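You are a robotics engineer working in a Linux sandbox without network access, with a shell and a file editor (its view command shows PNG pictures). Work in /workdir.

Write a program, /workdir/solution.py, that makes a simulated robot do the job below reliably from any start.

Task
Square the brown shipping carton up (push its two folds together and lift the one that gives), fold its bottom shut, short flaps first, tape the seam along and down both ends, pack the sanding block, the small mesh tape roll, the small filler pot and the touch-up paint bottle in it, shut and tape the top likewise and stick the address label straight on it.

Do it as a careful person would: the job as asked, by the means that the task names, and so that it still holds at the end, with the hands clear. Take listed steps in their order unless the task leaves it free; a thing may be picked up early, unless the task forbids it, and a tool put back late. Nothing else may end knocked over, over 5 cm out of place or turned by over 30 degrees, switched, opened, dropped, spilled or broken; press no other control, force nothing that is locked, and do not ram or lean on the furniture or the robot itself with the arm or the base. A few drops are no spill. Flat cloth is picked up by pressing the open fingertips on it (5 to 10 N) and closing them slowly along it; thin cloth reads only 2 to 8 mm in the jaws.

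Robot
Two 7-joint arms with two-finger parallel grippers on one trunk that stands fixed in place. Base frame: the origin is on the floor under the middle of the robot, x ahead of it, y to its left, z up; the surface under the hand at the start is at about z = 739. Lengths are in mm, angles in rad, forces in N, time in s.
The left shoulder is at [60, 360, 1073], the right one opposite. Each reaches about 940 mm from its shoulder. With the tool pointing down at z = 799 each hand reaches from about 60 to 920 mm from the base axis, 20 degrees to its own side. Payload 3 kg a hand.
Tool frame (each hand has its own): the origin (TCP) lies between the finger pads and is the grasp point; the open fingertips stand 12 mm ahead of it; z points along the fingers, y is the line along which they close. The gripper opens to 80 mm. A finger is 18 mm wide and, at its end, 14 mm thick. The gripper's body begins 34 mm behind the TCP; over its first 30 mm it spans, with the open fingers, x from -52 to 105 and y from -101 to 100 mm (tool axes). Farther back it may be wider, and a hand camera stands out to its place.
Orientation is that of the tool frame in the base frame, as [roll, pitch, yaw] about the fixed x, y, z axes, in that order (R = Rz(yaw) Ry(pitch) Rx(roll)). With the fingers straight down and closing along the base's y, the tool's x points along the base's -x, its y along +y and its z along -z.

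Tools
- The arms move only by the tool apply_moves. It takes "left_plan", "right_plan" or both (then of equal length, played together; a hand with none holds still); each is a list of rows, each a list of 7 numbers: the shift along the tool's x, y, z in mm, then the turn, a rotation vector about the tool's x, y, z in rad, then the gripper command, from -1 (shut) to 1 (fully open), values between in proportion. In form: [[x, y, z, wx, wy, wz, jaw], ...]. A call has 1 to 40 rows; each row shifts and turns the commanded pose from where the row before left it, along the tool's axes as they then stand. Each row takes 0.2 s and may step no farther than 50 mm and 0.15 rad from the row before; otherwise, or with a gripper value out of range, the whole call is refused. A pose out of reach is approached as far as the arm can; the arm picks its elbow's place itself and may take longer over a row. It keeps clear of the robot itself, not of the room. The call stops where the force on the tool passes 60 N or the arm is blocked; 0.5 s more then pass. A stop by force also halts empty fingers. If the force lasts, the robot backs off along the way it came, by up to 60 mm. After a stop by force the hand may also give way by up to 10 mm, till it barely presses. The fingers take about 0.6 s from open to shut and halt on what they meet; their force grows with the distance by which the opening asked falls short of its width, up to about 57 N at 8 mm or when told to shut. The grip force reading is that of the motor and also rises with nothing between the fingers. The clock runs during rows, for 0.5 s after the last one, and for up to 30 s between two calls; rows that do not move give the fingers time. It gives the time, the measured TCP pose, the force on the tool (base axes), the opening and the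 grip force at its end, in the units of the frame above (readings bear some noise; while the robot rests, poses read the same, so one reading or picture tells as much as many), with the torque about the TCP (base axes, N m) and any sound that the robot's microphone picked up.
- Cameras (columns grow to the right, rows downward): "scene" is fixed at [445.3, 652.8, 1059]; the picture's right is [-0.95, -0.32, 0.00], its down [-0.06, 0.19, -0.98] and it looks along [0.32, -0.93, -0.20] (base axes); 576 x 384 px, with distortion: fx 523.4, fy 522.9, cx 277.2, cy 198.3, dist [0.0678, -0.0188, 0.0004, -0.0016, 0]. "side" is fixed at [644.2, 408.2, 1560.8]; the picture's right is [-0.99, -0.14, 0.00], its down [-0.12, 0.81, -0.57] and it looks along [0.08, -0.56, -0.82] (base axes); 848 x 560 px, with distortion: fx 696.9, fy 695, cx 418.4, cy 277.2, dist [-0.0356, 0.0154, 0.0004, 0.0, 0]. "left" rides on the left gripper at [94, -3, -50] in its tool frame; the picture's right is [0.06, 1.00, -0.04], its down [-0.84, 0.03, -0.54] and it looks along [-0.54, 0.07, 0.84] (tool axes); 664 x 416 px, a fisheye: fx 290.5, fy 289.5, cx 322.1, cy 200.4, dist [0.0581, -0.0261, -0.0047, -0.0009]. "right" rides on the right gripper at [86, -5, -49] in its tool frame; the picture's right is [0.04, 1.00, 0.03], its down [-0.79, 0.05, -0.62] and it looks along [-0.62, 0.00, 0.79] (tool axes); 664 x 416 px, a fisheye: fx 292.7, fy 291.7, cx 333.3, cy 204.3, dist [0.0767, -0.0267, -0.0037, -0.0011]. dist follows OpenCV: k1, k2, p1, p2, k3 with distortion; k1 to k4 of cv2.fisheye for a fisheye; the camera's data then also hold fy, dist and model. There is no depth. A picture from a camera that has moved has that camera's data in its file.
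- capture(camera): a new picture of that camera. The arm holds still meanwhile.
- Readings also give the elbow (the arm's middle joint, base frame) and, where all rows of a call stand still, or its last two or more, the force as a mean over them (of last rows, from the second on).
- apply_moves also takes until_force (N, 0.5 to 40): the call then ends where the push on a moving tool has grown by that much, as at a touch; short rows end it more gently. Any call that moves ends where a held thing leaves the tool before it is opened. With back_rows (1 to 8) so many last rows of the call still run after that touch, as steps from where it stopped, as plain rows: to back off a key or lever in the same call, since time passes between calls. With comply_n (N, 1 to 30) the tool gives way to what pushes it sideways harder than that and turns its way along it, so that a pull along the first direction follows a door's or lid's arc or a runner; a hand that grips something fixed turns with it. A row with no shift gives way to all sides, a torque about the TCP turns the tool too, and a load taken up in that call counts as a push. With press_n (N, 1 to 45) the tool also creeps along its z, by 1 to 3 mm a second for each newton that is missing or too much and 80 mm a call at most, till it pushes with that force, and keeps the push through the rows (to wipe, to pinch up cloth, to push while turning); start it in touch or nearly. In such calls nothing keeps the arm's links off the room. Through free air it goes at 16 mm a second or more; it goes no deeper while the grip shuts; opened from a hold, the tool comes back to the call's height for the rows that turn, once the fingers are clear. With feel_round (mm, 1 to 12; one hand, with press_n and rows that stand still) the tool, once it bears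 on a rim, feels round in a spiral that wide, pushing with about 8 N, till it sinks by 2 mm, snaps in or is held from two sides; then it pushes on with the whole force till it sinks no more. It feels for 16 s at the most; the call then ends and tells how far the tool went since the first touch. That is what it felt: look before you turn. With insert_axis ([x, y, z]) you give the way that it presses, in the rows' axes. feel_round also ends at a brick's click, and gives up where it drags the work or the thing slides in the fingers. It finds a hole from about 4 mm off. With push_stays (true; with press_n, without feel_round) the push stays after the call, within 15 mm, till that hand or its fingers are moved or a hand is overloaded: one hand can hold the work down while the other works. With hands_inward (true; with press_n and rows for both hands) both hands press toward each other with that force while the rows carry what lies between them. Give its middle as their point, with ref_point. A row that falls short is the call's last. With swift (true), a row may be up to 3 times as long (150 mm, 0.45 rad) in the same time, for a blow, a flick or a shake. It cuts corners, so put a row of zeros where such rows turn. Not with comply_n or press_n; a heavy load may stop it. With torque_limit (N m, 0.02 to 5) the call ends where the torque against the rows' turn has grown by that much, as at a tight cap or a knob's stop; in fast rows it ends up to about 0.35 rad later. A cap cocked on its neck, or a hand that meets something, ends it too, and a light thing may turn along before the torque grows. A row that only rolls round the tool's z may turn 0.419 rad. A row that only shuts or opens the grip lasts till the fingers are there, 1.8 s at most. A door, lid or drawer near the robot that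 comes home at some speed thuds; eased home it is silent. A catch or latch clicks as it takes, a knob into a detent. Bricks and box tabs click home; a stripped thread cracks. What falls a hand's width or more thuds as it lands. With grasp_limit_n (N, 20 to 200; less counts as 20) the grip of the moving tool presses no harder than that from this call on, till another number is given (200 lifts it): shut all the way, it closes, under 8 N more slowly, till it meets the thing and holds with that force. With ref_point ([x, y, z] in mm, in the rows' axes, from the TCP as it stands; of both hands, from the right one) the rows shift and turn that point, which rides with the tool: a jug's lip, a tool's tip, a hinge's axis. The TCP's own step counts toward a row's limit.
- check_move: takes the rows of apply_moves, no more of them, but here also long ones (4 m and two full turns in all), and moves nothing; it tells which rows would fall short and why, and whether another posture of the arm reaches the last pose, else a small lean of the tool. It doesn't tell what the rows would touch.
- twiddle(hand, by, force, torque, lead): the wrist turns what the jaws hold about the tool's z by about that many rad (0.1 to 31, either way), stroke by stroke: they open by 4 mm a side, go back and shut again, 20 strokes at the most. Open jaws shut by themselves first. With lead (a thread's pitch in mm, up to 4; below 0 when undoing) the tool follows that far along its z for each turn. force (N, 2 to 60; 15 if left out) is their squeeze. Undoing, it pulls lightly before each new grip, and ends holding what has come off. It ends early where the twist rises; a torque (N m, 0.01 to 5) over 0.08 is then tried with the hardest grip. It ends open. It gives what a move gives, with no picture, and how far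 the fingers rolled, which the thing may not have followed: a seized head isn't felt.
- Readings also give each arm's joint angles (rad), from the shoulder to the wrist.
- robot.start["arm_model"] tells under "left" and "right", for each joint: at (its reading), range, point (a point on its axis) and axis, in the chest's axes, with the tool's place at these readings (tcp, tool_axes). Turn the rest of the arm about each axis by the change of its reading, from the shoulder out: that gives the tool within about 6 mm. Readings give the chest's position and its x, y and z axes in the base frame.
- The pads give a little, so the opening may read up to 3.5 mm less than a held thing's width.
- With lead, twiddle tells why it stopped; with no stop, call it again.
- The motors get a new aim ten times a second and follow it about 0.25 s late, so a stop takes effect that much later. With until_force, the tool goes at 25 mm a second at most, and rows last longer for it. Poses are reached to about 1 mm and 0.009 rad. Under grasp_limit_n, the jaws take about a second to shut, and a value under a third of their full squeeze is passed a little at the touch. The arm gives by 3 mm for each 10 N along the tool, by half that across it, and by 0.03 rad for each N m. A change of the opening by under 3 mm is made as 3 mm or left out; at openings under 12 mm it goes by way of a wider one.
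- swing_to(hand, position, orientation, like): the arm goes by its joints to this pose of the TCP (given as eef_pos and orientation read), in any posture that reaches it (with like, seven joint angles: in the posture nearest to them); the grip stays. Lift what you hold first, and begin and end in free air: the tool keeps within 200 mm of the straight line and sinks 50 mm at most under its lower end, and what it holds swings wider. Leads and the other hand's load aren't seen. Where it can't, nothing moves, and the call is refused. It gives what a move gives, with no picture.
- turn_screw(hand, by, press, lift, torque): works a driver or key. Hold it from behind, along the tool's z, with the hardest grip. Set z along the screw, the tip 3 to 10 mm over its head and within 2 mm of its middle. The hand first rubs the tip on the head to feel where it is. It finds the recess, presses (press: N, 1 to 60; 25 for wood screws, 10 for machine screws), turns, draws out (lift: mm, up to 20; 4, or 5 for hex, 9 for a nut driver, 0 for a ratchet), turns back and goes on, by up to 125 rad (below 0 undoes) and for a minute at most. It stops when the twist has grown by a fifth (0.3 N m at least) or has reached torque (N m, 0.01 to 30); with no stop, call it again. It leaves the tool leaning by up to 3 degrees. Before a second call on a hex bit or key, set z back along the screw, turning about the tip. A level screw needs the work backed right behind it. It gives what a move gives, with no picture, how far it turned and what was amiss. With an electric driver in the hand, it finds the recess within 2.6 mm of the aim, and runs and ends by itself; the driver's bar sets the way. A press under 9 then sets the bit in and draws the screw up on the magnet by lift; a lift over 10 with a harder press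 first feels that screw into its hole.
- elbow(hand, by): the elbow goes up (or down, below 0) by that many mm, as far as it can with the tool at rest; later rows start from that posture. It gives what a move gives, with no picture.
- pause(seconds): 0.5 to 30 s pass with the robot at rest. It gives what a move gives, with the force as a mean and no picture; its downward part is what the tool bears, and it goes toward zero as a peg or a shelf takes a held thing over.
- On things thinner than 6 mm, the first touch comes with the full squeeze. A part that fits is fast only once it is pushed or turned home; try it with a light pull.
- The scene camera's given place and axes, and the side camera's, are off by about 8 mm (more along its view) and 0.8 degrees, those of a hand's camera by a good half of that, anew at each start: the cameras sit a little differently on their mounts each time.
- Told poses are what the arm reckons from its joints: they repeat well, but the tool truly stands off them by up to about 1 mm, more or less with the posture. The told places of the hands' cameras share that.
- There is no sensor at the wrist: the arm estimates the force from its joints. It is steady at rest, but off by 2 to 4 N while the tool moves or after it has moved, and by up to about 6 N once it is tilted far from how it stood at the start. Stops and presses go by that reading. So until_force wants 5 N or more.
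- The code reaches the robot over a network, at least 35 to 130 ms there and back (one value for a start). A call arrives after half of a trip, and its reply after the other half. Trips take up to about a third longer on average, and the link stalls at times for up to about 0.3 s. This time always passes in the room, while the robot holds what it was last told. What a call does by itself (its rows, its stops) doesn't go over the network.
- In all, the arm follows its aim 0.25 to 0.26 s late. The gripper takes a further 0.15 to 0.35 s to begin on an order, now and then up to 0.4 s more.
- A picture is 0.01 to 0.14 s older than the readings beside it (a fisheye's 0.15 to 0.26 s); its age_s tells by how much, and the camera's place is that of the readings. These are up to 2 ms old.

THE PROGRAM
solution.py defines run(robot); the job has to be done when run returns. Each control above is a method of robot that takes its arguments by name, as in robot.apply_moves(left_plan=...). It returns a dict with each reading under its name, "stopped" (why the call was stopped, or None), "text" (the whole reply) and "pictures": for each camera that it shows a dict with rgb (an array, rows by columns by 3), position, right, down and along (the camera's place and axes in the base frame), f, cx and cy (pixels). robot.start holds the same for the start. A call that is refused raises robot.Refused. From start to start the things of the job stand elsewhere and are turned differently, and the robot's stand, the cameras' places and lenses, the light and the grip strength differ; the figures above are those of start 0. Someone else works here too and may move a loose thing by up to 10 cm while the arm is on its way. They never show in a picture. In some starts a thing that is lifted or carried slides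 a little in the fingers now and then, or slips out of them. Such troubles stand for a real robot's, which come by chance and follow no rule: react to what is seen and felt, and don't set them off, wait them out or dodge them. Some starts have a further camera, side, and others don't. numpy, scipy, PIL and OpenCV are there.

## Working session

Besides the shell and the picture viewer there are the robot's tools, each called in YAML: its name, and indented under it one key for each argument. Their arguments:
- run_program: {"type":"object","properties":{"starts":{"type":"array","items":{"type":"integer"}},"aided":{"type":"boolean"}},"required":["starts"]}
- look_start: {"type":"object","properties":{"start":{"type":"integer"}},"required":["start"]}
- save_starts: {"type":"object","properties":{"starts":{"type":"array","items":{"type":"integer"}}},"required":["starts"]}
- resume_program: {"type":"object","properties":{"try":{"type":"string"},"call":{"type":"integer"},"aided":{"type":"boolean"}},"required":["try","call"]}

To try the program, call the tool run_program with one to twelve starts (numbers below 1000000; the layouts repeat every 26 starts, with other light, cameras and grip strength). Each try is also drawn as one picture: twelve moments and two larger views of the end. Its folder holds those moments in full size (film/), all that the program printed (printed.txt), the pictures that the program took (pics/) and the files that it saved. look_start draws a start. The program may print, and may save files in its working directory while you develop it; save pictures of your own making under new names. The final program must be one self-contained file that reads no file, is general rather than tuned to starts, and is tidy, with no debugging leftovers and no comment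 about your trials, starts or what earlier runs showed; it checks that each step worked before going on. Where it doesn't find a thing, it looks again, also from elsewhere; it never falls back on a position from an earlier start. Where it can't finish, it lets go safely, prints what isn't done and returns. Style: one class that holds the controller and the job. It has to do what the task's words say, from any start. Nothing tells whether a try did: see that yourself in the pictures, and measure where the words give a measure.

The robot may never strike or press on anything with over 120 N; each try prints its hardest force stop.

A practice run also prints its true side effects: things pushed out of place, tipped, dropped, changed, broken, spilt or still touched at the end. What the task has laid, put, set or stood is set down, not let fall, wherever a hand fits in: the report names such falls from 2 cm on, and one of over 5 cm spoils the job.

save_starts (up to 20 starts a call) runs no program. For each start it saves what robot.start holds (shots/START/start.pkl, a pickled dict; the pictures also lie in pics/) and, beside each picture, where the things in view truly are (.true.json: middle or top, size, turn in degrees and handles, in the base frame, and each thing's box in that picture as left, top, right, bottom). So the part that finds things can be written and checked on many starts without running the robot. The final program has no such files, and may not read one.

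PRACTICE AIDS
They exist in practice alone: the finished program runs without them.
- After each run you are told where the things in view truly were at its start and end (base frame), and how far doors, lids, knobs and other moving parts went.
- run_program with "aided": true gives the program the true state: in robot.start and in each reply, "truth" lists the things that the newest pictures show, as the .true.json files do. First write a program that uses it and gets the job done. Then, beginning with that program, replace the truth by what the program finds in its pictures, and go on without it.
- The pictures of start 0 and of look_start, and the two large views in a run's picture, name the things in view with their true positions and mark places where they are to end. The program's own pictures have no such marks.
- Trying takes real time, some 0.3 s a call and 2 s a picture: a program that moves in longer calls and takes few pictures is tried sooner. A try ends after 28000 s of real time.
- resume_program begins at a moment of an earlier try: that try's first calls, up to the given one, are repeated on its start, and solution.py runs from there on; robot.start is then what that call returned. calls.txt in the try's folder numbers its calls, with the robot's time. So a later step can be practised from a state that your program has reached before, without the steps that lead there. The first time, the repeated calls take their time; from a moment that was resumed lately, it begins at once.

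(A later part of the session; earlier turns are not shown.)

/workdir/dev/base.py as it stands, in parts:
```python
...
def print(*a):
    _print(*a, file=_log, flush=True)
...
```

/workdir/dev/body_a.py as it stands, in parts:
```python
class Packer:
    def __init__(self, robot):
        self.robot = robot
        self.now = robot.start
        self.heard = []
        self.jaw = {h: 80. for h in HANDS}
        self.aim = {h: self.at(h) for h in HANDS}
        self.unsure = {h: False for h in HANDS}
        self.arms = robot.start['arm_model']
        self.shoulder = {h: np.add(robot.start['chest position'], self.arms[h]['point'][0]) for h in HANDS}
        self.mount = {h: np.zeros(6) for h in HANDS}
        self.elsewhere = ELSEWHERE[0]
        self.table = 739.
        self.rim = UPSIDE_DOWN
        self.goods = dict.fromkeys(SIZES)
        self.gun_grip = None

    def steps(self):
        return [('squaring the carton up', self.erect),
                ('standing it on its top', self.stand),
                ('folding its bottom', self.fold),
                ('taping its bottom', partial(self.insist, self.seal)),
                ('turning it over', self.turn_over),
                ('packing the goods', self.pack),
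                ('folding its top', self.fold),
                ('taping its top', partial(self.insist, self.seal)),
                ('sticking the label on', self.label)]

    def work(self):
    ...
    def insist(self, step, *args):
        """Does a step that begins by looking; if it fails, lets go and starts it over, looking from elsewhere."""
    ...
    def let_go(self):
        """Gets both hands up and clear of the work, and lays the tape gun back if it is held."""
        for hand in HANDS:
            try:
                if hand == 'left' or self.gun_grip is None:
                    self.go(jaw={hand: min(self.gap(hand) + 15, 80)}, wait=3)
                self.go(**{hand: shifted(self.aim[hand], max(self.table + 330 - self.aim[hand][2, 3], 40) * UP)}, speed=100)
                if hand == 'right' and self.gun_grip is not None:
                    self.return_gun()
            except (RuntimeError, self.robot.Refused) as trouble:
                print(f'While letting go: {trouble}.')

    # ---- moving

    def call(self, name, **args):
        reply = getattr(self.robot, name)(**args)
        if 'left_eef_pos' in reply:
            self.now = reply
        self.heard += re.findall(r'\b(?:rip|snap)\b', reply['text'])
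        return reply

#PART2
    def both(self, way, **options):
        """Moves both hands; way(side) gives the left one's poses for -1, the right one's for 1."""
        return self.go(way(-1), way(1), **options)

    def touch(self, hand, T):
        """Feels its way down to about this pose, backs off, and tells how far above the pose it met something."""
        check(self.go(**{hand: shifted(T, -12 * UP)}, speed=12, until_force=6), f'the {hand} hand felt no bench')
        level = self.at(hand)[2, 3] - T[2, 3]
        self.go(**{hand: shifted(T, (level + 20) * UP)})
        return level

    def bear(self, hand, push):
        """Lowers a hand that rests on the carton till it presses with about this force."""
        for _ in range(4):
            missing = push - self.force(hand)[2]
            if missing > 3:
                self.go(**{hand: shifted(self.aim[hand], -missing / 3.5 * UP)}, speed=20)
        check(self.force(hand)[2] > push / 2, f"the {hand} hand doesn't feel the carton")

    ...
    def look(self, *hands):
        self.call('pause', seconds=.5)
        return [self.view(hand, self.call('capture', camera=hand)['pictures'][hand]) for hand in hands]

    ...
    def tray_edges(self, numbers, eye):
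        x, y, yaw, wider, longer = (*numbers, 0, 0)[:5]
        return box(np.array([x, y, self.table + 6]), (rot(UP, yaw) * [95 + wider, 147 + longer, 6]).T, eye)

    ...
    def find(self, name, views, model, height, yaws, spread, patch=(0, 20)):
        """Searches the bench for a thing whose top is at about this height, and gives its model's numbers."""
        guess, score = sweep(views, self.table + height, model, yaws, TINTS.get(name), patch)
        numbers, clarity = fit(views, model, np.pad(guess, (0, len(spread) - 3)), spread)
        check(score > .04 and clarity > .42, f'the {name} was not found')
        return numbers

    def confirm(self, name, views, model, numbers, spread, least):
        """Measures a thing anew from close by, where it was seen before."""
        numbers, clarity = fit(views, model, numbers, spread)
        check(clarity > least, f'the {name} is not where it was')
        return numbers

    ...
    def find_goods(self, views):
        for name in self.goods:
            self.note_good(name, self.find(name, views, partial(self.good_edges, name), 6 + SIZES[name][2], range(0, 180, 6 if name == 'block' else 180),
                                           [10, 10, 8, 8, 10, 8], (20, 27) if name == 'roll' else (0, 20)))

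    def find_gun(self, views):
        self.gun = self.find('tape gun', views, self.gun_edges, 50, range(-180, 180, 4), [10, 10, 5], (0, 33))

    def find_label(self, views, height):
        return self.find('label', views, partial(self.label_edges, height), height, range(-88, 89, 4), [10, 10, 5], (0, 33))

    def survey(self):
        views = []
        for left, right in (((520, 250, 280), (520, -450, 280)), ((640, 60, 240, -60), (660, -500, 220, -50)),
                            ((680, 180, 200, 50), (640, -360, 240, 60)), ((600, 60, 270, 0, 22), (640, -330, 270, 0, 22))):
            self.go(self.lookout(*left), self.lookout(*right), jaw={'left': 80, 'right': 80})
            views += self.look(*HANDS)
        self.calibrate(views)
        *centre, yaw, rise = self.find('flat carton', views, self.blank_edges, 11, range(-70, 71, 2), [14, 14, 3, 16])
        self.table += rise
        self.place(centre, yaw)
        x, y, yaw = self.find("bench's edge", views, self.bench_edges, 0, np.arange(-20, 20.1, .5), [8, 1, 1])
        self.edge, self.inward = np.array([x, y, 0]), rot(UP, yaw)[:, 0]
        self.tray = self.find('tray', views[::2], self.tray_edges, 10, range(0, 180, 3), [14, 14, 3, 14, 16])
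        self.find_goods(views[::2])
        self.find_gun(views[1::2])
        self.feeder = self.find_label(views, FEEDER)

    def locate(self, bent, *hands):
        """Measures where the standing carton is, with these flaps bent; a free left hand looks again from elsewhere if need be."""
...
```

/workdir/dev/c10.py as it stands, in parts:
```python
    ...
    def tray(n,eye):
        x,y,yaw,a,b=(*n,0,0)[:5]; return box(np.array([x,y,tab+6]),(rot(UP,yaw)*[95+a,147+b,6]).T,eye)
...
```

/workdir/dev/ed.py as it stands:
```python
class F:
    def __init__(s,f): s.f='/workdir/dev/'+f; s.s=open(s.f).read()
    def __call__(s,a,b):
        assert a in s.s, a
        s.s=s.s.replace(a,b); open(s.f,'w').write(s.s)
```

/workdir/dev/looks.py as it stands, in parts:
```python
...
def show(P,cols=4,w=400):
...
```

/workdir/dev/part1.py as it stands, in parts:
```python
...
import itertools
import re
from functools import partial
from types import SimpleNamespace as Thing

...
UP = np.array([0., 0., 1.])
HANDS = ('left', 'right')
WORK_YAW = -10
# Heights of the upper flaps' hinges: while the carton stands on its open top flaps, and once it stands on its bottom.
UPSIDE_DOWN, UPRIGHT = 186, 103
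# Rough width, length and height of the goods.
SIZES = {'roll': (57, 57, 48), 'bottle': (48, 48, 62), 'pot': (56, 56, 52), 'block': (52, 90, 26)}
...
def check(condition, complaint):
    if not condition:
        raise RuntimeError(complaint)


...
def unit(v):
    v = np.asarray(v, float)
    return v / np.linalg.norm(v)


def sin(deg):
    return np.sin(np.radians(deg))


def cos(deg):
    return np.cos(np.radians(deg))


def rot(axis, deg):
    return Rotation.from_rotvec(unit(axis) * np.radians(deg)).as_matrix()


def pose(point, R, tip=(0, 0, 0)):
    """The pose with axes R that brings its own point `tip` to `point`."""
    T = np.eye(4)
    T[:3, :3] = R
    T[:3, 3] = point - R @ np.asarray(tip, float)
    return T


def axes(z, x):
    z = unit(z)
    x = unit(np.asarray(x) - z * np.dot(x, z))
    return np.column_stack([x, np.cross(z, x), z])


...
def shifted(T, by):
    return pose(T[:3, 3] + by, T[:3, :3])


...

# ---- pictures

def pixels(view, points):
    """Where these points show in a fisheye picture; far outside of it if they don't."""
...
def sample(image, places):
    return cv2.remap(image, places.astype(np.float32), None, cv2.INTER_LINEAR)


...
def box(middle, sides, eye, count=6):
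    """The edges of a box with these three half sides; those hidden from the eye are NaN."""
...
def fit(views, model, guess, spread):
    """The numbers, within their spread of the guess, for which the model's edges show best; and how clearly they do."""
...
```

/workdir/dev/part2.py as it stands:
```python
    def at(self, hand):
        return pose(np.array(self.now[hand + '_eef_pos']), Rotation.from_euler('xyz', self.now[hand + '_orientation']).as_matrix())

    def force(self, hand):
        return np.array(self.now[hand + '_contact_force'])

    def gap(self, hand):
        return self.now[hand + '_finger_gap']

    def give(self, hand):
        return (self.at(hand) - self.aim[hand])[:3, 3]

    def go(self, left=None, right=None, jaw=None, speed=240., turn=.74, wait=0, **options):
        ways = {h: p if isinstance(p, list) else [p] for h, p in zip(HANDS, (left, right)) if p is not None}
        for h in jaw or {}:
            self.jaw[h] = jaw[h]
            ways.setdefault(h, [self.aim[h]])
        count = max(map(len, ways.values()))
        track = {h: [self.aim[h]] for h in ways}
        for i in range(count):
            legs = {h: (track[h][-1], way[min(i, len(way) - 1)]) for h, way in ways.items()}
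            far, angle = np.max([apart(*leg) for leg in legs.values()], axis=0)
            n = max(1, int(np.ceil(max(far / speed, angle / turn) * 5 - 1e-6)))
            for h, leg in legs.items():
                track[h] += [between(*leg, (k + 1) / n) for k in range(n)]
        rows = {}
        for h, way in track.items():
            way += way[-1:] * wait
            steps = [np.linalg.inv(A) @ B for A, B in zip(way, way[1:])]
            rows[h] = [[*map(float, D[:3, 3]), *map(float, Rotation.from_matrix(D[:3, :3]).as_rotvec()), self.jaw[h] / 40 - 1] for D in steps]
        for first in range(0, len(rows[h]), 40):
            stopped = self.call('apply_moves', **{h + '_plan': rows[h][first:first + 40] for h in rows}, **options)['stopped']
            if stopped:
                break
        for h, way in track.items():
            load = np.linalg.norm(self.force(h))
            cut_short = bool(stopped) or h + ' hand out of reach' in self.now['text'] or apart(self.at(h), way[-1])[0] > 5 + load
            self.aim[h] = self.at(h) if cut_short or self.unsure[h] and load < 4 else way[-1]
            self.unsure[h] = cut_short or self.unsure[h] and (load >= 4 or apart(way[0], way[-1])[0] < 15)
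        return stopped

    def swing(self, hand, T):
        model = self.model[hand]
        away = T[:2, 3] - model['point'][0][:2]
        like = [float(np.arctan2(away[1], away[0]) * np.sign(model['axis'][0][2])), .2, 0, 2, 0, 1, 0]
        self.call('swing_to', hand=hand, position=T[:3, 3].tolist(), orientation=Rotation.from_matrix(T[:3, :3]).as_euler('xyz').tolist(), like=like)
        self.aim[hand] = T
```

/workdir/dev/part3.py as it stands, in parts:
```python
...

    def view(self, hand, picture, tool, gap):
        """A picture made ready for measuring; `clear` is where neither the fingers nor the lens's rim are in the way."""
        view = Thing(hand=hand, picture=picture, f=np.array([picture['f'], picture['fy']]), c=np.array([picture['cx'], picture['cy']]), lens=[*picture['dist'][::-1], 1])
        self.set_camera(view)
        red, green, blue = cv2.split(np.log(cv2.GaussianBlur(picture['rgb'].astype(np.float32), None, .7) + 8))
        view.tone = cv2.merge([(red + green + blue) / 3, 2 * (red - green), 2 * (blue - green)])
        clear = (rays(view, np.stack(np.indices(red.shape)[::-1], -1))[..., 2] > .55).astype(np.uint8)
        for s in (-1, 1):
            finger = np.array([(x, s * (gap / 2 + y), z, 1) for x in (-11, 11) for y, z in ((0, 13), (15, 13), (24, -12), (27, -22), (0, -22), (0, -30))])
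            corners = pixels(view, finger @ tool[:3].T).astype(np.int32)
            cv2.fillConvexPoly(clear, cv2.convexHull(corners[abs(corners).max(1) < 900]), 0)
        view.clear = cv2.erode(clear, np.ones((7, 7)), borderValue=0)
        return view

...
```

```bash
cd /workdir/dev && cat > body_b.py <<'E'
    def place(self, centre, yaw):
        self.centre, self.yaw = np.array([centre[0], centre[1], self.table]), yaw
        self.v = np.array([cos(yaw), sin(yaw), 0])
        self.u = np.cross(self.v, UP)

    def spot(self, right, away, up):
        return self.centre + right * self.u + away * self.v + up * UP

    def across(self, lean=0, pitch=0):
        """Fingers down, closing across the carton; lean moves the wrist right, pitch toward the robot."""
        return rot(self.v, lean) @ rot(self.u, pitch) @ axes(-UP, -self.v)

    def along(self, side, lean=0, pitch=0):
        """Fingers down, closing along the carton, the camera and the lean toward that side."""
        return rot(self.v, side * lean) @ rot(self.u, pitch) @ axes(-UP, side * self.u)

    def aside(self, side):
        """Where a hand waits, with the carton in view."""
        return pose(max(self.site, self.centre, key=lambda p: -side * p[1]) + [-120, -side * 240 + 30, self.rim + 170], axes(-UP, [-1, 0, 0]))

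    def ready(self):
        self.both(self.aside, jaw={'left': 80, 'right': 80})
        for hand in HANDS:
            self.unwind(hand)

    # ---- squaring up

    def erect(self):
        self.insist(self.take_folds)
        self.square()
        self.brace()
        self.steer()

    def choose_site(self):
        """A place that both arms reach well, within the flat carton's own outline or well clear of the goods."""
        turn = abs(self.yaw - WORK_YAW)
        room = 190 - 89 * cos(turn) - 124 * sin(turn)
        spots = np.array([self.spot(a, b, 0) for a in np.arange(-200, room, 4) for b in range(-150, 1, 5)])
        stretch = np.linalg.norm((spots - self.shoulder['left'])[:, :2], axis=1)
        gaps = {name: outside(g.place - spots, WORK_YAW, [130, 89]) for name, g in self.goods.items()}
        crowded = np.maximum(np.minimum((self.centre - spots) @ self.u - room, 125 - np.min(list(gaps.values()), axis=0)), 110 - gaps['block'])
        cost = (5 * np.maximum(88 - (spots - self.edge) @ self.inward, 0) + 5 * np.maximum(crowded, 0) + np.maximum(2 * (stretch - 758), .5 * (758 - stretch))
                + .5 * abs(645 - spots[:, 0]) + 3 * np.maximum(606 - spots[:, 0], 0) + .1 * np.linalg.norm(spots - self.centre, axis=1))
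        self.site = spots[cost.argmin()]

    def plan_room(self):
        """Chooses where along the left fold to take hold, and how far to slide the flat carton for both hands to get at it."""
        right, away, hook = np.meshgrid(np.arange(-40, 61, 5), np.arange(-100, 21, 5), np.arange(-40, 41, 5))

        def crowding(discs, us, vs, margin):
            total = 0
            for place, r in discs:
                a, b = (place - self.centre) @ self.u - right, (place - self.centre) @ self.v - away
                total = total + np.maximum(margin + r - np.hypot(a - np.clip(a, *us), b - np.clip(b, *vs)), 0)
            return total
        middle = self.spot(right[..., None], away[..., None], 0)
        finger = middle - 221 * self.u + (hook[..., None] + 8) * self.v
        wrist = finger + 21 * self.u - 80 * self.v
        tall = [(g.place, g.width / 2) for name, g in self.goods.items() if name != 'block']
        gun = [(x, -26, 12) for x in range(-177, -60, 20)] + [(0, 0, 54), (63, -40, 25), (107, -60, 13), (95, -35, 8)]
        gun = [([*self.gun[:2], 0] + rot(UP, self.gun[2]) @ [x, y, 0], r) for x, y, r in gun]
        cost = (crowding(tall, (-280, -200), (hook - 45, hook + 15), 8) + crowding(gun, (0, 205), (-136, 136), 8)
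                + crowding(gun, (200, 232), (hook / 3 - 42, hook / 3 + 42), 8)
                + np.maximum(20 - outside(finger - [*self.tray[:2], 0], self.tray[2], TRAY + self.tray[3:]), 0)
                + np.maximum(np.linalg.norm((wrist - self.shoulder['left'])[..., :2], axis=-1) - 765, 0)
                + 2 * np.maximum(85 - (middle - self.edge) @ self.inward, 0) + .5 * np.maximum(-.4 * away - right, 0)
                + .05 * np.hypot(right, away) + .3 * np.maximum(away, 0) + 3 * (np.hypot(right, away) > 0) + .02 * abs(hook + 15))
        right, away, self.hook = (float(a.flat[cost.argmin()]) for a in (right, away, hook))
        return right, away

    def slide(self, right, away, height):
        """Drags the carton over the bench, the right fingertips pressed down to this height on it."""
        def finger(a, b, up):
            return pose(self.spot(a, b, height + up), self.across(), (0, 0, 12))
        self.go(left=pose(self.spot(min(right, 0) - 300, -130, 280), self.across()))
        self.go(right=[finger(0, 0, 100), finger(0, 0, 20)], jaw={'right': 80})
        self.go(right=[finger(0, 0, 0), finger(right, away, 0), finger(right, away, 20)], speed=50)
        self.go(right=finger(100, 0, 190))
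        self.place(self.spot(right, away, 0), self.yaw)

    def lifter(self, right, up, lean):
        """The left hand with the inner edge of its left fingertip there."""
        return pose(self.spot(right, self.hook, up), self.across(-lean, 20), (8, 40, 12))

    def stop(self, right, up, lean):
        """The right hand with the left edges of both fingertips there."""
        return pose(self.spot(right, self.hook / 3, up), self.along(1, lean), (-9, 0, 12))

    def take_folds(self):
        """Finds everything, and feels for the bench beside the flat carton's two folds."""
        self.survey()
        self.choose_site()
        for _ in range(2):
            right, away = self.plan_room()
            if right or away:
                self.slide(right, away, 6)
                self.survey()
        self.go([self.lifter(-205, up, 7) for up in (120, 80)], [self.stop(217, up, -18) for up in (120, 80)], jaw={'right': 50})
        self.confirm('flat carton', self.look(*HANDS), self.blank_edges, [*self.centre[:2], self.yaw], [6, 6, 1.5], .42)
        check(not self.go(self.lifter(-212, 9, 7), self.stop(215, 7, -18), until_force=8), 'something is in the way beside the folds')
        levels = self.touch('left', self.lifter(-212, 2, 7)), self.touch('right', self.stop(215, 0, -18))
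        check(np.ptp(levels) < 5, 'a finger came down on something other than the bench')
        self.table = self.site[2] = self.table + np.mean(levels)
        self.place(self.centre, self.yaw)

    def square(self):
        """Pushes the folds together and lifts the left one, till the carton lies as a square tube under the left hand."""
        def arc(t, press=0):
            foot = np.interp(t, [15, 25, 40, 65], [205, 150, 85, 10])
            squeeze = np.interp(t, [13, 25, 45], [8, 4, 3])
            lean = np.interp(t, [15, 35, 45, 68, 82, 90], [-18, -6, 3, 22, 24, 37])
            climb = max(0, 117 * sin(lean) - 55 * cos(lean) - 3)
            heel = max(0, 43 * cos(lean) - 52 * sin(lean) - (43 * sin(lean) + 52 * cos(lean)) * cos(t) / sin(t))
            return (self.lifter(foot - 170 - (240 - squeeze) * cos(t), 4 + (240 - squeeze) * sin(t) - press, np.interp(t, [13, 40, 55, 73], [7, 20, 20, 5])),
                    self.stop(foot + 4 * sin(t) - (squeeze + climb) * cos(t) + heel + 2 * (lean < -10), 4.5 + 18 * max(0, sin(lean)) + climb, lean))
        self.go(self.lifter(-212, 2.5, 7), self.stop(215, 2.5, -18), speed=60)
        for squeeze, lift in ((4, 0), (5, 10), (7, 55), (10, 55), (12, 55)):
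            self.go(self.lifter(squeeze - 205, 2.5 + lift, 7), self.stop(208 - squeeze, 2.5, -18), speed=40)
        self.go(*map(list, zip(*[arc(t) for t in range(15, 71, 5)], arc(74), arc(74, 4))), speed=80)
        self.go(*map(list, zip(*[arc(t, 4) for t in (78, 82, 86, 90)])), speed=80)
        self.bear('left', 18)
        self.place(self.spot(-73, 0, 0), self.yaw)

    def brace(self):
        """Creases the upper short flap of the bottom into the tube, where it keeps the tube from falling flat again."""
        def presser(right, up):
            return pose(self.spot(right, 0, up), self.along(1, 40), (9, 0, 12))

        def folder(t, off=0):
            return pose(self.spot(0, -46 - 50 * cos(t) - (2 + off) * sin(t), 246 - 50 * sin(t) + (2 + off) * cos(t)), self.along(-1, 0, 40), (0, -40, 12))
        self.go(right=[shifted(self.aim['right'], 15 * self.u), presser(125, 275), presser(61, 275)], jaw={'right': 70})
        self.go(right=[presser(61, 247), presser(62, 239)], speed=60)
        self.bear('right', 19)
        ways_out = 6 * UP, 27 * UP - 15 * self.u, 52 * UP - 60 * self.v - 40 * self.u
        self.go(left=[shifted(self.aim['left'], by) for by in ways_out] + [shifted(folder(0, 40), -60 * self.u), folder(0, 20)])
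        self.go(left=[folder(t) for t in range(0, 101, 10)], speed=80)
        self.go(left=[folder(t, 10) for t in range(100, 19, -20)] + [folder(0, 40), self.aside(-1)])
        self.go(right=[presser(37, 245), presser(37, 280), presser(170, 280)], speed=150)

    def steer(self):
        """Pinches the lying tube's right flap and slides the tube to the site."""
        def pinch(up):
            return pose(self.spot(65, -108, 234 + up), self.across(-5))
        self.go(right=[pinch(70), pinch(0)], jaw={'right': 80})
        self.go(jaw={'right': 0}, wait=3)
        check(self.gap('right') > 1, "the carton didn't stay open")
        self.place(self.site + 18 * self.u, WORK_YAW)
        self.go(right=pinch(0), speed=80, turn=.4)
        self.go(jaw={'right': 60}, wait=2)
        self.go(right=pinch(70))
        self.place(self.site, WORK_YAW)

    # ---- turning

    def tip(self, depth, height, grip, roll, slant):
        """Takes the carton between both hands and gives it a quarter turn, its near side going up."""
        def clamp(side, out, turned, lift=0):
            middle = self.spot(0, 0, (height * cos(turned) + depth * sin(turned)) / 2 + lift)
            R = rot(self.u, -turned - roll) @ axes(self.v * sin(slant) - side * self.u * cos(slant), -self.v)
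            return pose(middle + rot(self.u, -turned) @ (side * (89 + out) * self.u + grip[0] * self.v + grip[1] * UP), R, (9, 0, 12))
        self.both(lambda s: [clamp(s, 70, 90 - roll, 120), clamp(s, 60, 0, 45), clamp(s, 40, 0)], jaw={'left': 0, 'right': 80})
        self.both(lambda s: clamp(s, -8, 0), speed=60)
        check((self.force('right') - self.force('left')) @ self.u > 8, "the hands don't feel the carton between them")
        self.both(lambda s: clamp(s, -8, 0, 25))
        self.place(self.site, WORK_YAW)
        self.both(lambda s: [clamp(s, -8, t, 25) for t in range(0, 91, 15)])
        self.both(lambda s: [clamp(s, -8, 90, -2), clamp(s, 25, 90)], speed=60)
        self.both(lambda s: [clamp(s, 60, 90, 30), clamp(s, 70, 90 - roll, 170)])

    def stand(self):
        self.tip(271, 248, (-9, 57), 0, 13)

    def turn_over(self):
        self.ready()
        self.locate(FLAPS, *HANDS)
        self.tip(248, 188, (-52, 58), 60, 4)
        self.tip(188, 248, (-22, 51), 0, 14)
        self.rim = UPRIGHT

    # ---- folding

    def fold(self):
        self.fold_short()
        self.fold_long()

    def fold_short(self):
        """Folds both short flaps in, and leaves the right hand holding them down."""
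        def point(end, right, r, t, off):
            return self.spot(right, end * (122 - r * sin(t) + (2 + off) * cos(t)), self.rim - 4.5 + r * cos(t) + (2 + off) * sin(t))

        def near(t, off=0):
            r, edge = (77, 54) if t < 60 else (63, 40)
            return pose(point(-1, -30, r, t, off), rot(UP, -15) @ self.along(-1, 5, 30), (0, edge, 12))

        def far(t, off=0):
            return pose(point(1, 45, 78, t, off), self.along(1, 3, np.interp(t, [30, 80], [12, 0])), (0, -40, 12))

        def pin(t, off=0):
            return pose(point(1, 45, 55, t, off), self.along(1, 5), (0, 12, 12))
        self.ready()
        if self.rim == UPSIDE_DOWN:
            self.locate(['far'], *HANDS)
            self.go(right=[shifted(pin(45, 15), 70 * UP), pin(45, 15)], jaw={'right': 0})
            self.go(right=[pin(t) for t in range(50, 91, 10)] + [pin(90, -5)], speed=80)
            self.locate(['far'], 'left')
            self.go(left=[shifted(near(0, 50), 60 * UP - 60 * self.u), near(0, 30)])
            self.go(left=[near(t) for t in range(0, 91, 10)] + [near(90, -2)], speed=80)
            self.go(right=[pin(60, 5), shifted(pin(45, 15), 25 * UP)])
            self.go(right=shifted(far(35), 20 * UP), jaw={'right': 80}, wait=2)
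        else:
            self.locate([], *HANDS)
            self.go([shifted(near(0, 50), 60 * UP - 60 * self.u), near(0, 20)], [shifted(far(0, 20), 50 * UP), far(0, 20)])
            self.go([near(t) for t in range(0, 41, 10)], [far(t) for t in range(0, 41, 10)], speed=80)
            self.go(left=[near(t) for t in range(50, 91, 10)] + [near(90, -2)], speed=80)
        self.go(right=[far(t) for t in range(40, 91, 10)] + [far(90, -2)], speed=80)
        self.go(left=[shifted(near(90, 10), -8 * self.v), shifted(near(90, 30), -70 * self.v),
                      pose(self.spot(-70, -160, self.rim + 125), self.along(-1, 10)), self.aside(-1)])
        self.locate(['far', 'near'], 'left')

    def fold_long(self):
        """Creases both long flaps down over the short ones; they spring half open again, but keep the short ones in."""
        def folder(side, t, off):
            r, edge = (79, -9) if t < 60 else (61, 9)
            point = self.spot(side * (87 - r * sin(t) + (2 + off) * cos(t)), 0, self.rim + r * cos(t) + (2 + off) * sin(t))
            return pose(point, self.along(side, 35 - 5 * side), (edge, 0, 12))
        self.go(left=[shifted(folder(-1, 0, 60), 40 * UP - 40 * self.v), folder(-1, 0, 30)])
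        self.go(left=[folder(-1, t, -3) for t in range(0, 91, 10)] + [folder(-1, 90, -6)], speed=80)
        self.go(right=[shifted(self.aim['right'], 110 * UP), shifted(folder(1, 0, 40), 60 * UP), folder(1, 0, 25)])
        self.go(right=[folder(1, t, -3) for t in range(0, 91, 10)], speed=80)
        check(max(self.give(hand)[2] for hand in HANDS) < 15, "the long flaps don't go down")
        self.both(lambda s: [folder(s, t, 3) for t in (80, 60, 40, 20)] + [shifted(folder(s, 0, 40), 80 * UP)])

    # ---- taping

    def seal(self):
        self.fetch_gun()
        self.shut()
        self.tape()
        self.return_gun()
        self.inspect_tape()

    def over_gun(self, up, steep=0):
        """The right hand this far above its grip on the lying gun, with the gun's nose turned down by so many degrees."""
        nose, side, _ = rot(UP, self.gun[2]).T
        return pose([*self.gun[:2], self.table + 29 + up] - 70 * nose - 26 * side, rot(side, steep) @ axes(-UP, -nose))

    def gun_pose(self, away, up, steep, right=0):
        """The right hand with the gun's roller there, this far above the rim, and its nose so many degrees down."""
        return pose(self.spot(right, away, self.rim + up), rot(self.u, -steep) @ axes(-self.u, -self.v), self.roller)

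    def gun_skew(self):
        """How far the held gun's roller stands out of line, going by its handle; infinite if the handle doesn't show."""
        (_, front, _, back), clarity = fit(self.look('right'), self.handle_edges, [0, 0, 0, 0], [6, 10, 8, 14])
        return front + (front - back) * (30 - ROLLER[0]) / 80 if clarity > .5 else np.inf

    def fetch_gun(self):
        self.go(right=[pose(self.spot(220, -100, 330), self.across(25)), shifted(self.over_gun(180), self.elsewhere)], jaw={'right': 80})
        self.find_gun(self.look('right'))
        self.go(right=[self.over_gun(120), self.over_gun(70)])
        self.gun = self.confirm('tape gun', self.look('right'), self.gun_edges, self.gun, [6, 6, 3], .3)
        self.go(right=self.over_gun(48), jaw={'right': 40}, wait=2)
        check(not self.go(right=self.over_gun(0), until_force=10), "something is in the way of the tape gun's handle")
        self.go(jaw={'right': 0}, wait=3, grasp_limit_n=200)
        check(15 < self.gap('right') < 28, "the fingers missed the tape gun's handle")
        self.roller, self.seat = ROLLER, self.gun_skew()
        self.go(right=[self.over_gun(*stage) for stage in GUN_LIFT], speed=100, turn=.4)
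        self.go(right=self.gun_pose(120, 280 - self.rim, 45, 220), speed=150, turn=.5)

    def return_gun(self):
        self.roller = None
        self.go(right=[self.over_gun(*stage) for stage in GUN_LIFT[:0:-1]], speed=130, turn=.5)
        self.go(right=[self.over_gun(5), self.over_gun(0)], speed=40)
        self.go(jaw={'right': 40}, wait=3)
        self.go(right=self.over_gun(250))

    def shut(self):
        """Presses both long flaps down with the left fingers, which close as the flaps' edges come together."""
        def presser(up):
            return pose(self.spot(0, 10, self.rim + up), rot(UP, -35) @ self.across(0, 22), (9, 0, 12))
        self.go(left=self.aside(-1), jaw={'left': 80})
        self.locate(FLAPS, 'left')
        self.go(left=[pose(self.spot(-170, -60, self.rim + 150), self.across(-25)), presser(110), presser(70)])
        for up, jaw in ((50, 80), (42, 69), (34, 58), (23, 48), (-6, 42)):
            self.go(left=presser(up), jaw={'left': jaw}, speed=30)
        check(self.give('left')[2] < 14, "the flaps don't shut")
        check(abs(self.gun_skew() - self.seat) < 10, 'the tape gun has moved in the fingers')
        self.locate(FLAPS, 'right')

    def roll_on(self, way, inward, speed):
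        """Runs the gun's roller along the way, and again more firmly if no tape is heard to come off the roll."""
        for deeper in (0, 4, 8):
            if deeper:
                self.go(right=[shifted(T, -22 * inward) for T in way[::-1]], speed=80)
            self.heard = []
            self.go(right=[shifted(T, deeper * inward) for T in way], speed=speed)
            if 'rip' in self.heard:
                return
        check(False, "the tape doesn't stick")

    def tape(self):
        """Tapes up the far end, along the seam and down the near end, and tilts the gun's blade through the tape."""
        def steady(up):
            return pose(self.spot(-60, 0, self.rim + up), self.along(-1, 25), (9, 0, 12))
        gun = self.gun_pose
        self.go(right=[gun(130, 70, 50, 150), gun(156, 10, 62, 40), gun(150, -49, 74)])
        self.roll_on([gun(122, -49, 74), gun(122, -5, 74)], -self.v, 20)
        self.roll_on([gun(124, 4, 74), gun(121, 8, 74), gun(110, 9.5, 75), gun(80, 9.5, 80)], -UP, 30)
        self.roller = self.roller - [self.give('right')[2] - 4, 0, 0]
        self.go(left=[shifted(self.aim['left'], 30 * UP), shifted(steady(30), -60 * self.u)])
        self.go(right=[gun(75, 10, 79), gun(30, 10, 70), gun(-70, 9, 42)], jaw={'left': 80}, speed=70)
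        self.go(left=steady(20))
        self.go(left=steady(-6), speed=60)
        corner = [gun(-124 - 12 * sin(t), 1 + 8 * cos(t), 36) for t in (0, 30, 60, 90)]
        self.go(right=corner + [gun(-134, -5, 36), gun(-125, -12, 36), gun(-125, -41, 36)], speed=50)
        self.heard = []
        for steep in range(49, 62, 3):
            if 'snap' not in self.heard:
                self.go(right=[gun(-127, -41, t) for t in range(39 if steep == 49 else steep, steep + 1, 5)], speed=80)
        self.go(right=shifted(self.aim['right'], -33 * self.v), speed=80)
        self.go([steady(30), shifted(steady(120), -150 * self.u)], [gun(-150, 40, 55, 100), gun(0, 100, 20, 250)])
        self.go(left=self.aside(-1))
        check('snap' in self.heard, "the tape wasn't cut")

    def inspect_tape(self):
        """Looks for the tape, less blue than the card beside it, down the near end, along the seam and down the far end."""
        lookout = pose(self.spot(70, 150, self.rim + 100), rot(self.u, 20) @ rot(UP, 60) @ self.along(1))
        self.go(right=[pose(self.spot(220, 0, self.rim + 130), self.along(1)), lookout], jaw={'right': 80})
        near, far = self.locate(FLAPS, *HANDS)[-2:]
        places = [(near, -124, -down) for down in (14, 30)] + [(far, 124, -down) for down in (14, 30)]
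        places += [(near if away < 30 else far, away, 2) for away in range(-110, 111, 20)]
        for view, away, up in places:
            blue = sample(view.tone, pixels(view, [self.spot(np.arange(a, a + 20, 2)[:, None], away, self.rim + up) for a in (-60, -10, 40)]))[..., 2].mean(1)
            self.tape_seen(blue[::2].mean() - blue[1])
        self.go(right=pose(self.spot(200, 0, self.rim + 150), self.along(1)))

    # ---- packing

    def clearance(self, T, jaw, things):
        """How far the hand at this pose keeps from these upright things."""
        parts = [(x, s * (jaw / 2 + y), z) for x in (-10, 0, 10) for s in (-1, 1) for y, z in ((0, 12), (14, 12), (21, -6), (26, -20))]
        parts += [(s * x, y, z) for s in (-1, 1) for y in range(-100, 101, 20) for x, z in ((21, -34), (32, -55), (32, -100))]
        parts += [(x, y, z) for x in (-52, 75, 108) for y in (-16, 16) for z in (-43, -85)]
        points = np.array(parts) @ T[:3, :3].T + T[:3, 3]
        least = 99
        for thing in things:
            radius = thing.width / 2 * (thing.width == thing.length)
            beside = outside(points - thing.place, thing.yaw, [thing.width / 2 - radius, thing.length / 2 - radius]) - radius
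            least = min(least, np.maximum(beside, (points - thing.place)[:, 2]).min())
        return least

    def stretch(self, T):
        """The distance from shoulder to wrist that this pose takes of the left arm, which has 719 mm."""
        x, y, z = (T[:3, 3] - self.shoulder['left']) @ T[:3, :3]
        return np.hypot(np.hypot(x, y) - 88, z - 210)

    def plan_grip(self, name):
        """The most upright grip on this good that is within reach and clear of its neighbours, and the hand's lean in it."""
        thing = self.goods[name]
        others = [g for g in self.goods.values() if g is not thing] + [Thing(place=self.spot(0, 0, 190), width=248, length=178, yaw=self.yaw)]
        turns = np.arange(-100, 151, 10) if thing.width == thing.length else (thing.yaw - self.yaw) % 180 - np.array([0, 180])
        choices = sorted((abs(tilt) + .5 * abs(lean - 6) + .05 * abs(turn - 45), turn, lean, tilt)
                         for turn in turns if -110 < turn < 160 for lean in range(-12, 25, 6) for tilt in range(-18, 19, 6))
        best = np.inf, None, None
        for cost, turn, lean, tilt in choices:
            grip = pose(thing.place - (3 if name == 'roll' else 7) * UP, rot(UP, turn) @ self.along(-1, lean, tilt))
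            cost += 5 * max(0, self.stretch(grip) - 708)
            if cost < best[0]:
                cost += 5 * max(0, 10 - self.clearance(grip, thing.width + 14, others))
                best = min(best, (cost, grip, lean), key=lambda choice: choice[0])
        return best[1:]

    def pick(self, name):
        """Takes a good off the tray; gives how far it hangs below the grip, and the hand's lean that holds it upright."""
        views = []
        for turn in (45, -45):
            self.go(left=self.lookout(self.tray[0] - 70 * cos(turn), self.tray[1] - 70 * sin(turn), 270, turn), jaw={'left': 80})
            views += self.look('left')
        self.find_goods(views)
        thing, (grip, lean) = self.goods[name], self.plan_grip(name)
        above = shifted(grip, (self.table + 270 - grip[2, 3]) * UP - 20 * unit((grip[:3, 3] - self.shoulder['left']) * [1, 1, 0]))
        self.go(left=[above, shifted(grip, 50 * UP)])
        numbers = self.confirm(name, self.look('left'), partial(self.good_edges, name), thing.numbers, [6, 6, 4, 2, 2, 2], .5)
        grip = shifted(grip, [*(numbers - thing.numbers)[:2], 0])
        self.go(left=shifted(grip, 35 * UP), jaw={'left': min(thing.width + 14, 80)}, wait=1)
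        check(not self.go(left=grip, until_force=8), f'something is in the way beside the {name}')
        self.go(jaw={'left': 0}, wait=2, grasp_limit_n=20)
        check(abs(self.gap('left') - thing.width) < 9, f'the fingers missed the {name}')
        self.go(left=shifted(grip, 70 * UP), speed=100)
        self.go(left=[above, pose(self.spot(-100, 0, 280), self.across())])
        check(self.gap('left') > thing.width - 12, f'the {name} slipped out of the fingers')
        return grip[2, 3] - self.table - 6, lean

    def stow(self, name, side, away, tilt):
        """Sets a good down in the carton, the hand's camera toward that side; the block goes on top of the pot."""
        def inside(up, share=1):
            return pose(self.spot(-side * (27 + 1.1 * lean * share), away * share, up), self.along(side, lean * share, tilt * share))
        if name in self.packed:
            return
        hang, lean = self.pick(name)
        lean = np.clip(lean, 6, 6 if name == 'block' else 9)
        low = hang + 4 + (self.packed['pot'].height if name == 'block' else -.5 * min(tilt, 0))
        while tilt < -10 and self.stretch(inside(low)) > 710:
            tilt, away = tilt + 1, away + 1
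        self.go(left=inside(260, 0), speed=150)
        self.packed[name] = self.goods.pop(name)
        self.go(left=[inside(135, 0), inside(115), inside(low + 22)], speed=120)
        self.go(left=inside(min(low - 6, 50)), speed=15, until_force=6)
        self.go(jaw={'left': 80 if name == 'bottle' else self.packed[name].width + 8}, wait=2)
        self.go(left=[inside(115), inside(135, 0), inside(270, 0)], speed=150)
        self.go(left=pose(self.spot(-100, 0, 290), self.across()))

    def pack(self):
        self.ready()
        self.locate([], *HANDS)
        for berth in (('roll', -1, -34, -20), ('bottle', -1, 21, 7), ('pot', 1, -3, 0), ('block', 1, -3, 0)):
            self.insist(self.stow, *berth)

    # ---- labelling

    def label(self):
        self.ready()
        self.locate(FLAPS, *HANDS)
        self.take_label()
        self.lay_label()
        wanted = [*self.spot(42, 0, 0)[:2], self.yaw]
        off = self.confirm('label', self.look('right'), partial(self.label_edges, self.rim + 2), wanted, [25, 25, 12], .9) - wanted
        print(f'The label sits {np.hypot(*off[:2]):.0f} mm from the middle of the flap, turned by {abs(off[2]):.1f} degrees.')

    def take_label(self):
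        """Pinches the end that overhangs the feeder; first slides the carton away if the hand has no room for that."""
        def taker(back, up):
            return pose(middle - (32 + back) * way + up * UP, axes(way - UP, np.cross(way, UP)), (0, 0, 12))
        x, y, yaw = self.feeder
        self.go(right=self.lookout(x - 70 * cos(yaw), y - 70 * sin(yaw), FEEDER + 100, yaw, -17))
        x, y, yaw = self.find_label(self.look('right'))
        middle, way = np.array([x, y, self.table + FEEDER]), rot(UP, yaw)[:, 0]
        for shift in range(0, 161, 10):
            right, away = -shift, -min(shift / 2, (self.centre - self.edge) @ self.inward - 65)
            if self.clearance(taker(22, 0), 30, [Thing(place=self.spot(right, away, self.rim + 2), width=248, length=178, yaw=self.yaw)]) > 8:
                break
        if shift:
            self.slide(right, away, self.rim - 4)
            self.ready()
            self.locate(FLAPS, *HANDS)
        self.go(right=[taker(40, 170), taker(24, 25)], jaw={'right': 30})
        self.confirm('label', self.look('right'), partial(self.label_edges, FEEDER), [x, y, yaw], [5, 5, 3], .8)
        self.go(right=[taker(24, -3), taker(0, -3), taker(-2, 14)], speed=60)
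        self.go(jaw={'right': 0}, wait=3)
        self.go(right=[taker(5, 35), taker(25, 150)], speed=100)

    def lay_label(self):
        """Lays the label on the right flap, far end first, lets go while the left hand holds that end, and presses it on."""
        def layer(away, up):
            return pose(self.spot(42, away, self.rim + up), self.along(1, 0, 40), (0, 0, 12))

        def presser(away, up):
            return pose(self.spot(42, away, self.rim + up), self.across(), (0, 0, 12))

        def holder(up):
            return pose(self.spot(17, 38, self.rim + up), rot(UP, -28) @ self.along(-1, 25), (9, 0, 12))
        self.go(right=layer(-3, 130))
        self.go(shifted(holder(60), -110 * self.u), layer(-3, 90), jaw={'left': 0})
        self.go(right=[layer(-4, 82), layer(-27, 52), layer(-37, 24)], speed=40)
        self.go(left=[holder(35), holder(-4)], speed=80)
        self.go(jaw={'right': 14}, wait=3)
        self.go(right=[layer(-54, 34), layer(-74, 40), layer(-90, 70)], speed=40)
        self.go(left=[holder(30), shifted(holder(90), -130 * self.u), self.aside(-1)])
        self.go(right=[layer(-74, 80), presser(34, 40)], jaw={'right': 30})
        self.go(right=[presser(away, up) for away in (34, -4, -42) for up in (14, -2, -2, 14)], speed=60)
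        self.go(right=presser(-50, 110), jaw={'left': 80, 'right': 80})


def run(robot):
    Packer(robot).work()
E
python3 - <<'E'
a=open('body_a.py').read().replace('#PART2\n',open('part2.py').read()).replace('#PART3\n',open('part3.py').read()+'\n')
open('job.py','w').write(open('part1.py').read()+a+open('body_b.py').read())
import os
for f in ('part1','part2','part3','body_a','body_b','eye'): os.remove(f+'.py')
from ed import F
rep=F('job.py')
rep("WORK_YAW = -10\n","FLAPS = ('left', 'far', 'right', 'near')\nWORK_YAW = -10\n")
rep("# Rough width,","""# The label's height on its feeder, and the tray's rough half sides.
FEEDER, TRAY = 75, np.array([95, 147])
# The tape gun's roller in the frame of the hand that holds it.
ROLLER = np.array([-175, -33.5, 0])
# Height and tilt by which the gun comes off the bench: with its nose down, its weight doesn't twist it in the fingers.
GUN_LIFT = ((5, 0), (26, 7), (70, 20), (170, 30))
# Rough width,""")
rep("# ---- pictures\n",'''def outside(offsets, yaw, half):
    """How far these offsets from a rectangle's middle lie outside of it, seen from above; below zero within it."""
    d = abs(offsets @ rot(UP, yaw))[..., :2] - half
    return np.linalg.norm(np.maximum(d, 0), axis=-1) + np.minimum(d.max(axis=-1), 0)


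# ---- pictures
''')
rep("        self.gun_grip = None\n","        self.packed = {}\n        self.roller = None\n")
rep("('sticking the label on', self.label)","('sticking the label on', partial(self.insist, self.label))")
rep("""                if hand == 'left' or self.gun_grip is None:
""","""                armed = hand == 'right' and self.roller is not None and self.gap(hand) > 12
                if not armed:
""")
rep("if hand == 'right' and self.gun_grip is not None:","if armed:")
rep("""print(f'While letting go: {trouble}.')
""","""print(f'While letting go: {trouble}.')
        self.roller = None
""")
s=open('job.py').read(); i=s.index("    def swing("); j=s.index("    def both(")
s=s[:i]+'''    def unwind(self, hand):
        """Brings an arm that has wound itself up back into its plain posture, if it can."""
        angles, T = self.now[hand + '_joint angles'], self.aim[hand]
        if abs(angles[2]) > .45 or abs(angles[4]) > 1:
            x, y, _ = T[:3, 3] - self.shoulder[hand]
            like = [float(np.arctan2(y, x) * np.sign(self.arms[hand]['axis'][0][2])), .2, 0, 2, 0, 1, 0]
            with suppress(self.robot.Refused):
                self.call('swing_to', hand=hand, position=T[:3, 3].tolist(), orientation=Rotation.from_matrix(T[:3, :3]).as_euler('xyz').tolist(), like=like)

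'''+s[j:]
open('job.py','w').write(s)
rep=F('job.py')
rep("import re\n","import re\nfrom contextlib import suppress\n")
rep("""wait=0, **options):
""",'''wait=0, **options):
        """Moves the hands through their poses in step, with the jaws' openings in mm; tells if a touch that was asked for ended it."""
''')
rep("        return stopped\n","        check(not stopped or 'until_force' in options, stopped)\n        return bool(stopped)\n")
rep("    def give(self, hand):\n",'    def give(self, hand):\n        """How far the hand is pushed off its aim."""\n')
rep("def view(self, hand, picture, tool, gap):","def view(self, hand, picture):")
rep("s * (gap / 2 + y), z, 1)","s * (self.gap(hand) / 2 + y), z, 1)")
rep("finger @ tool[:3].T","finger @ self.at(hand)[:3].T")
rep("""        x, y, yaw, wider, longer = (*numbers, 0, 0)[:5]
        return box(np.array([x, y, self.table + 6]), (rot(UP, yaw) * [95 + wider, 147 + longer, 6]).T, eye)""","""        x, y, yaw, *larger = (*numbers, 0, 0)[:5]
        return box(np.array([x, y, self.table + 6]), (rot(UP, yaw) * [*(TRAY + larger), 6]).T, eye)""")
rep("""    def find_label(self, views, height):
        return self.find('label', views, partial(self.label_edges, height), height,""","""    def find_label(self, views):
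        return self.find('label', views, partial(self.label_edges, FEEDER), FEEDER,""")
rep("self.find_label(views, FEEDER)","self.find_label(views[1::2])")
E
python3 -c "import job" && wc job.py
```

```text
 1010  7194 56128 job.py
```

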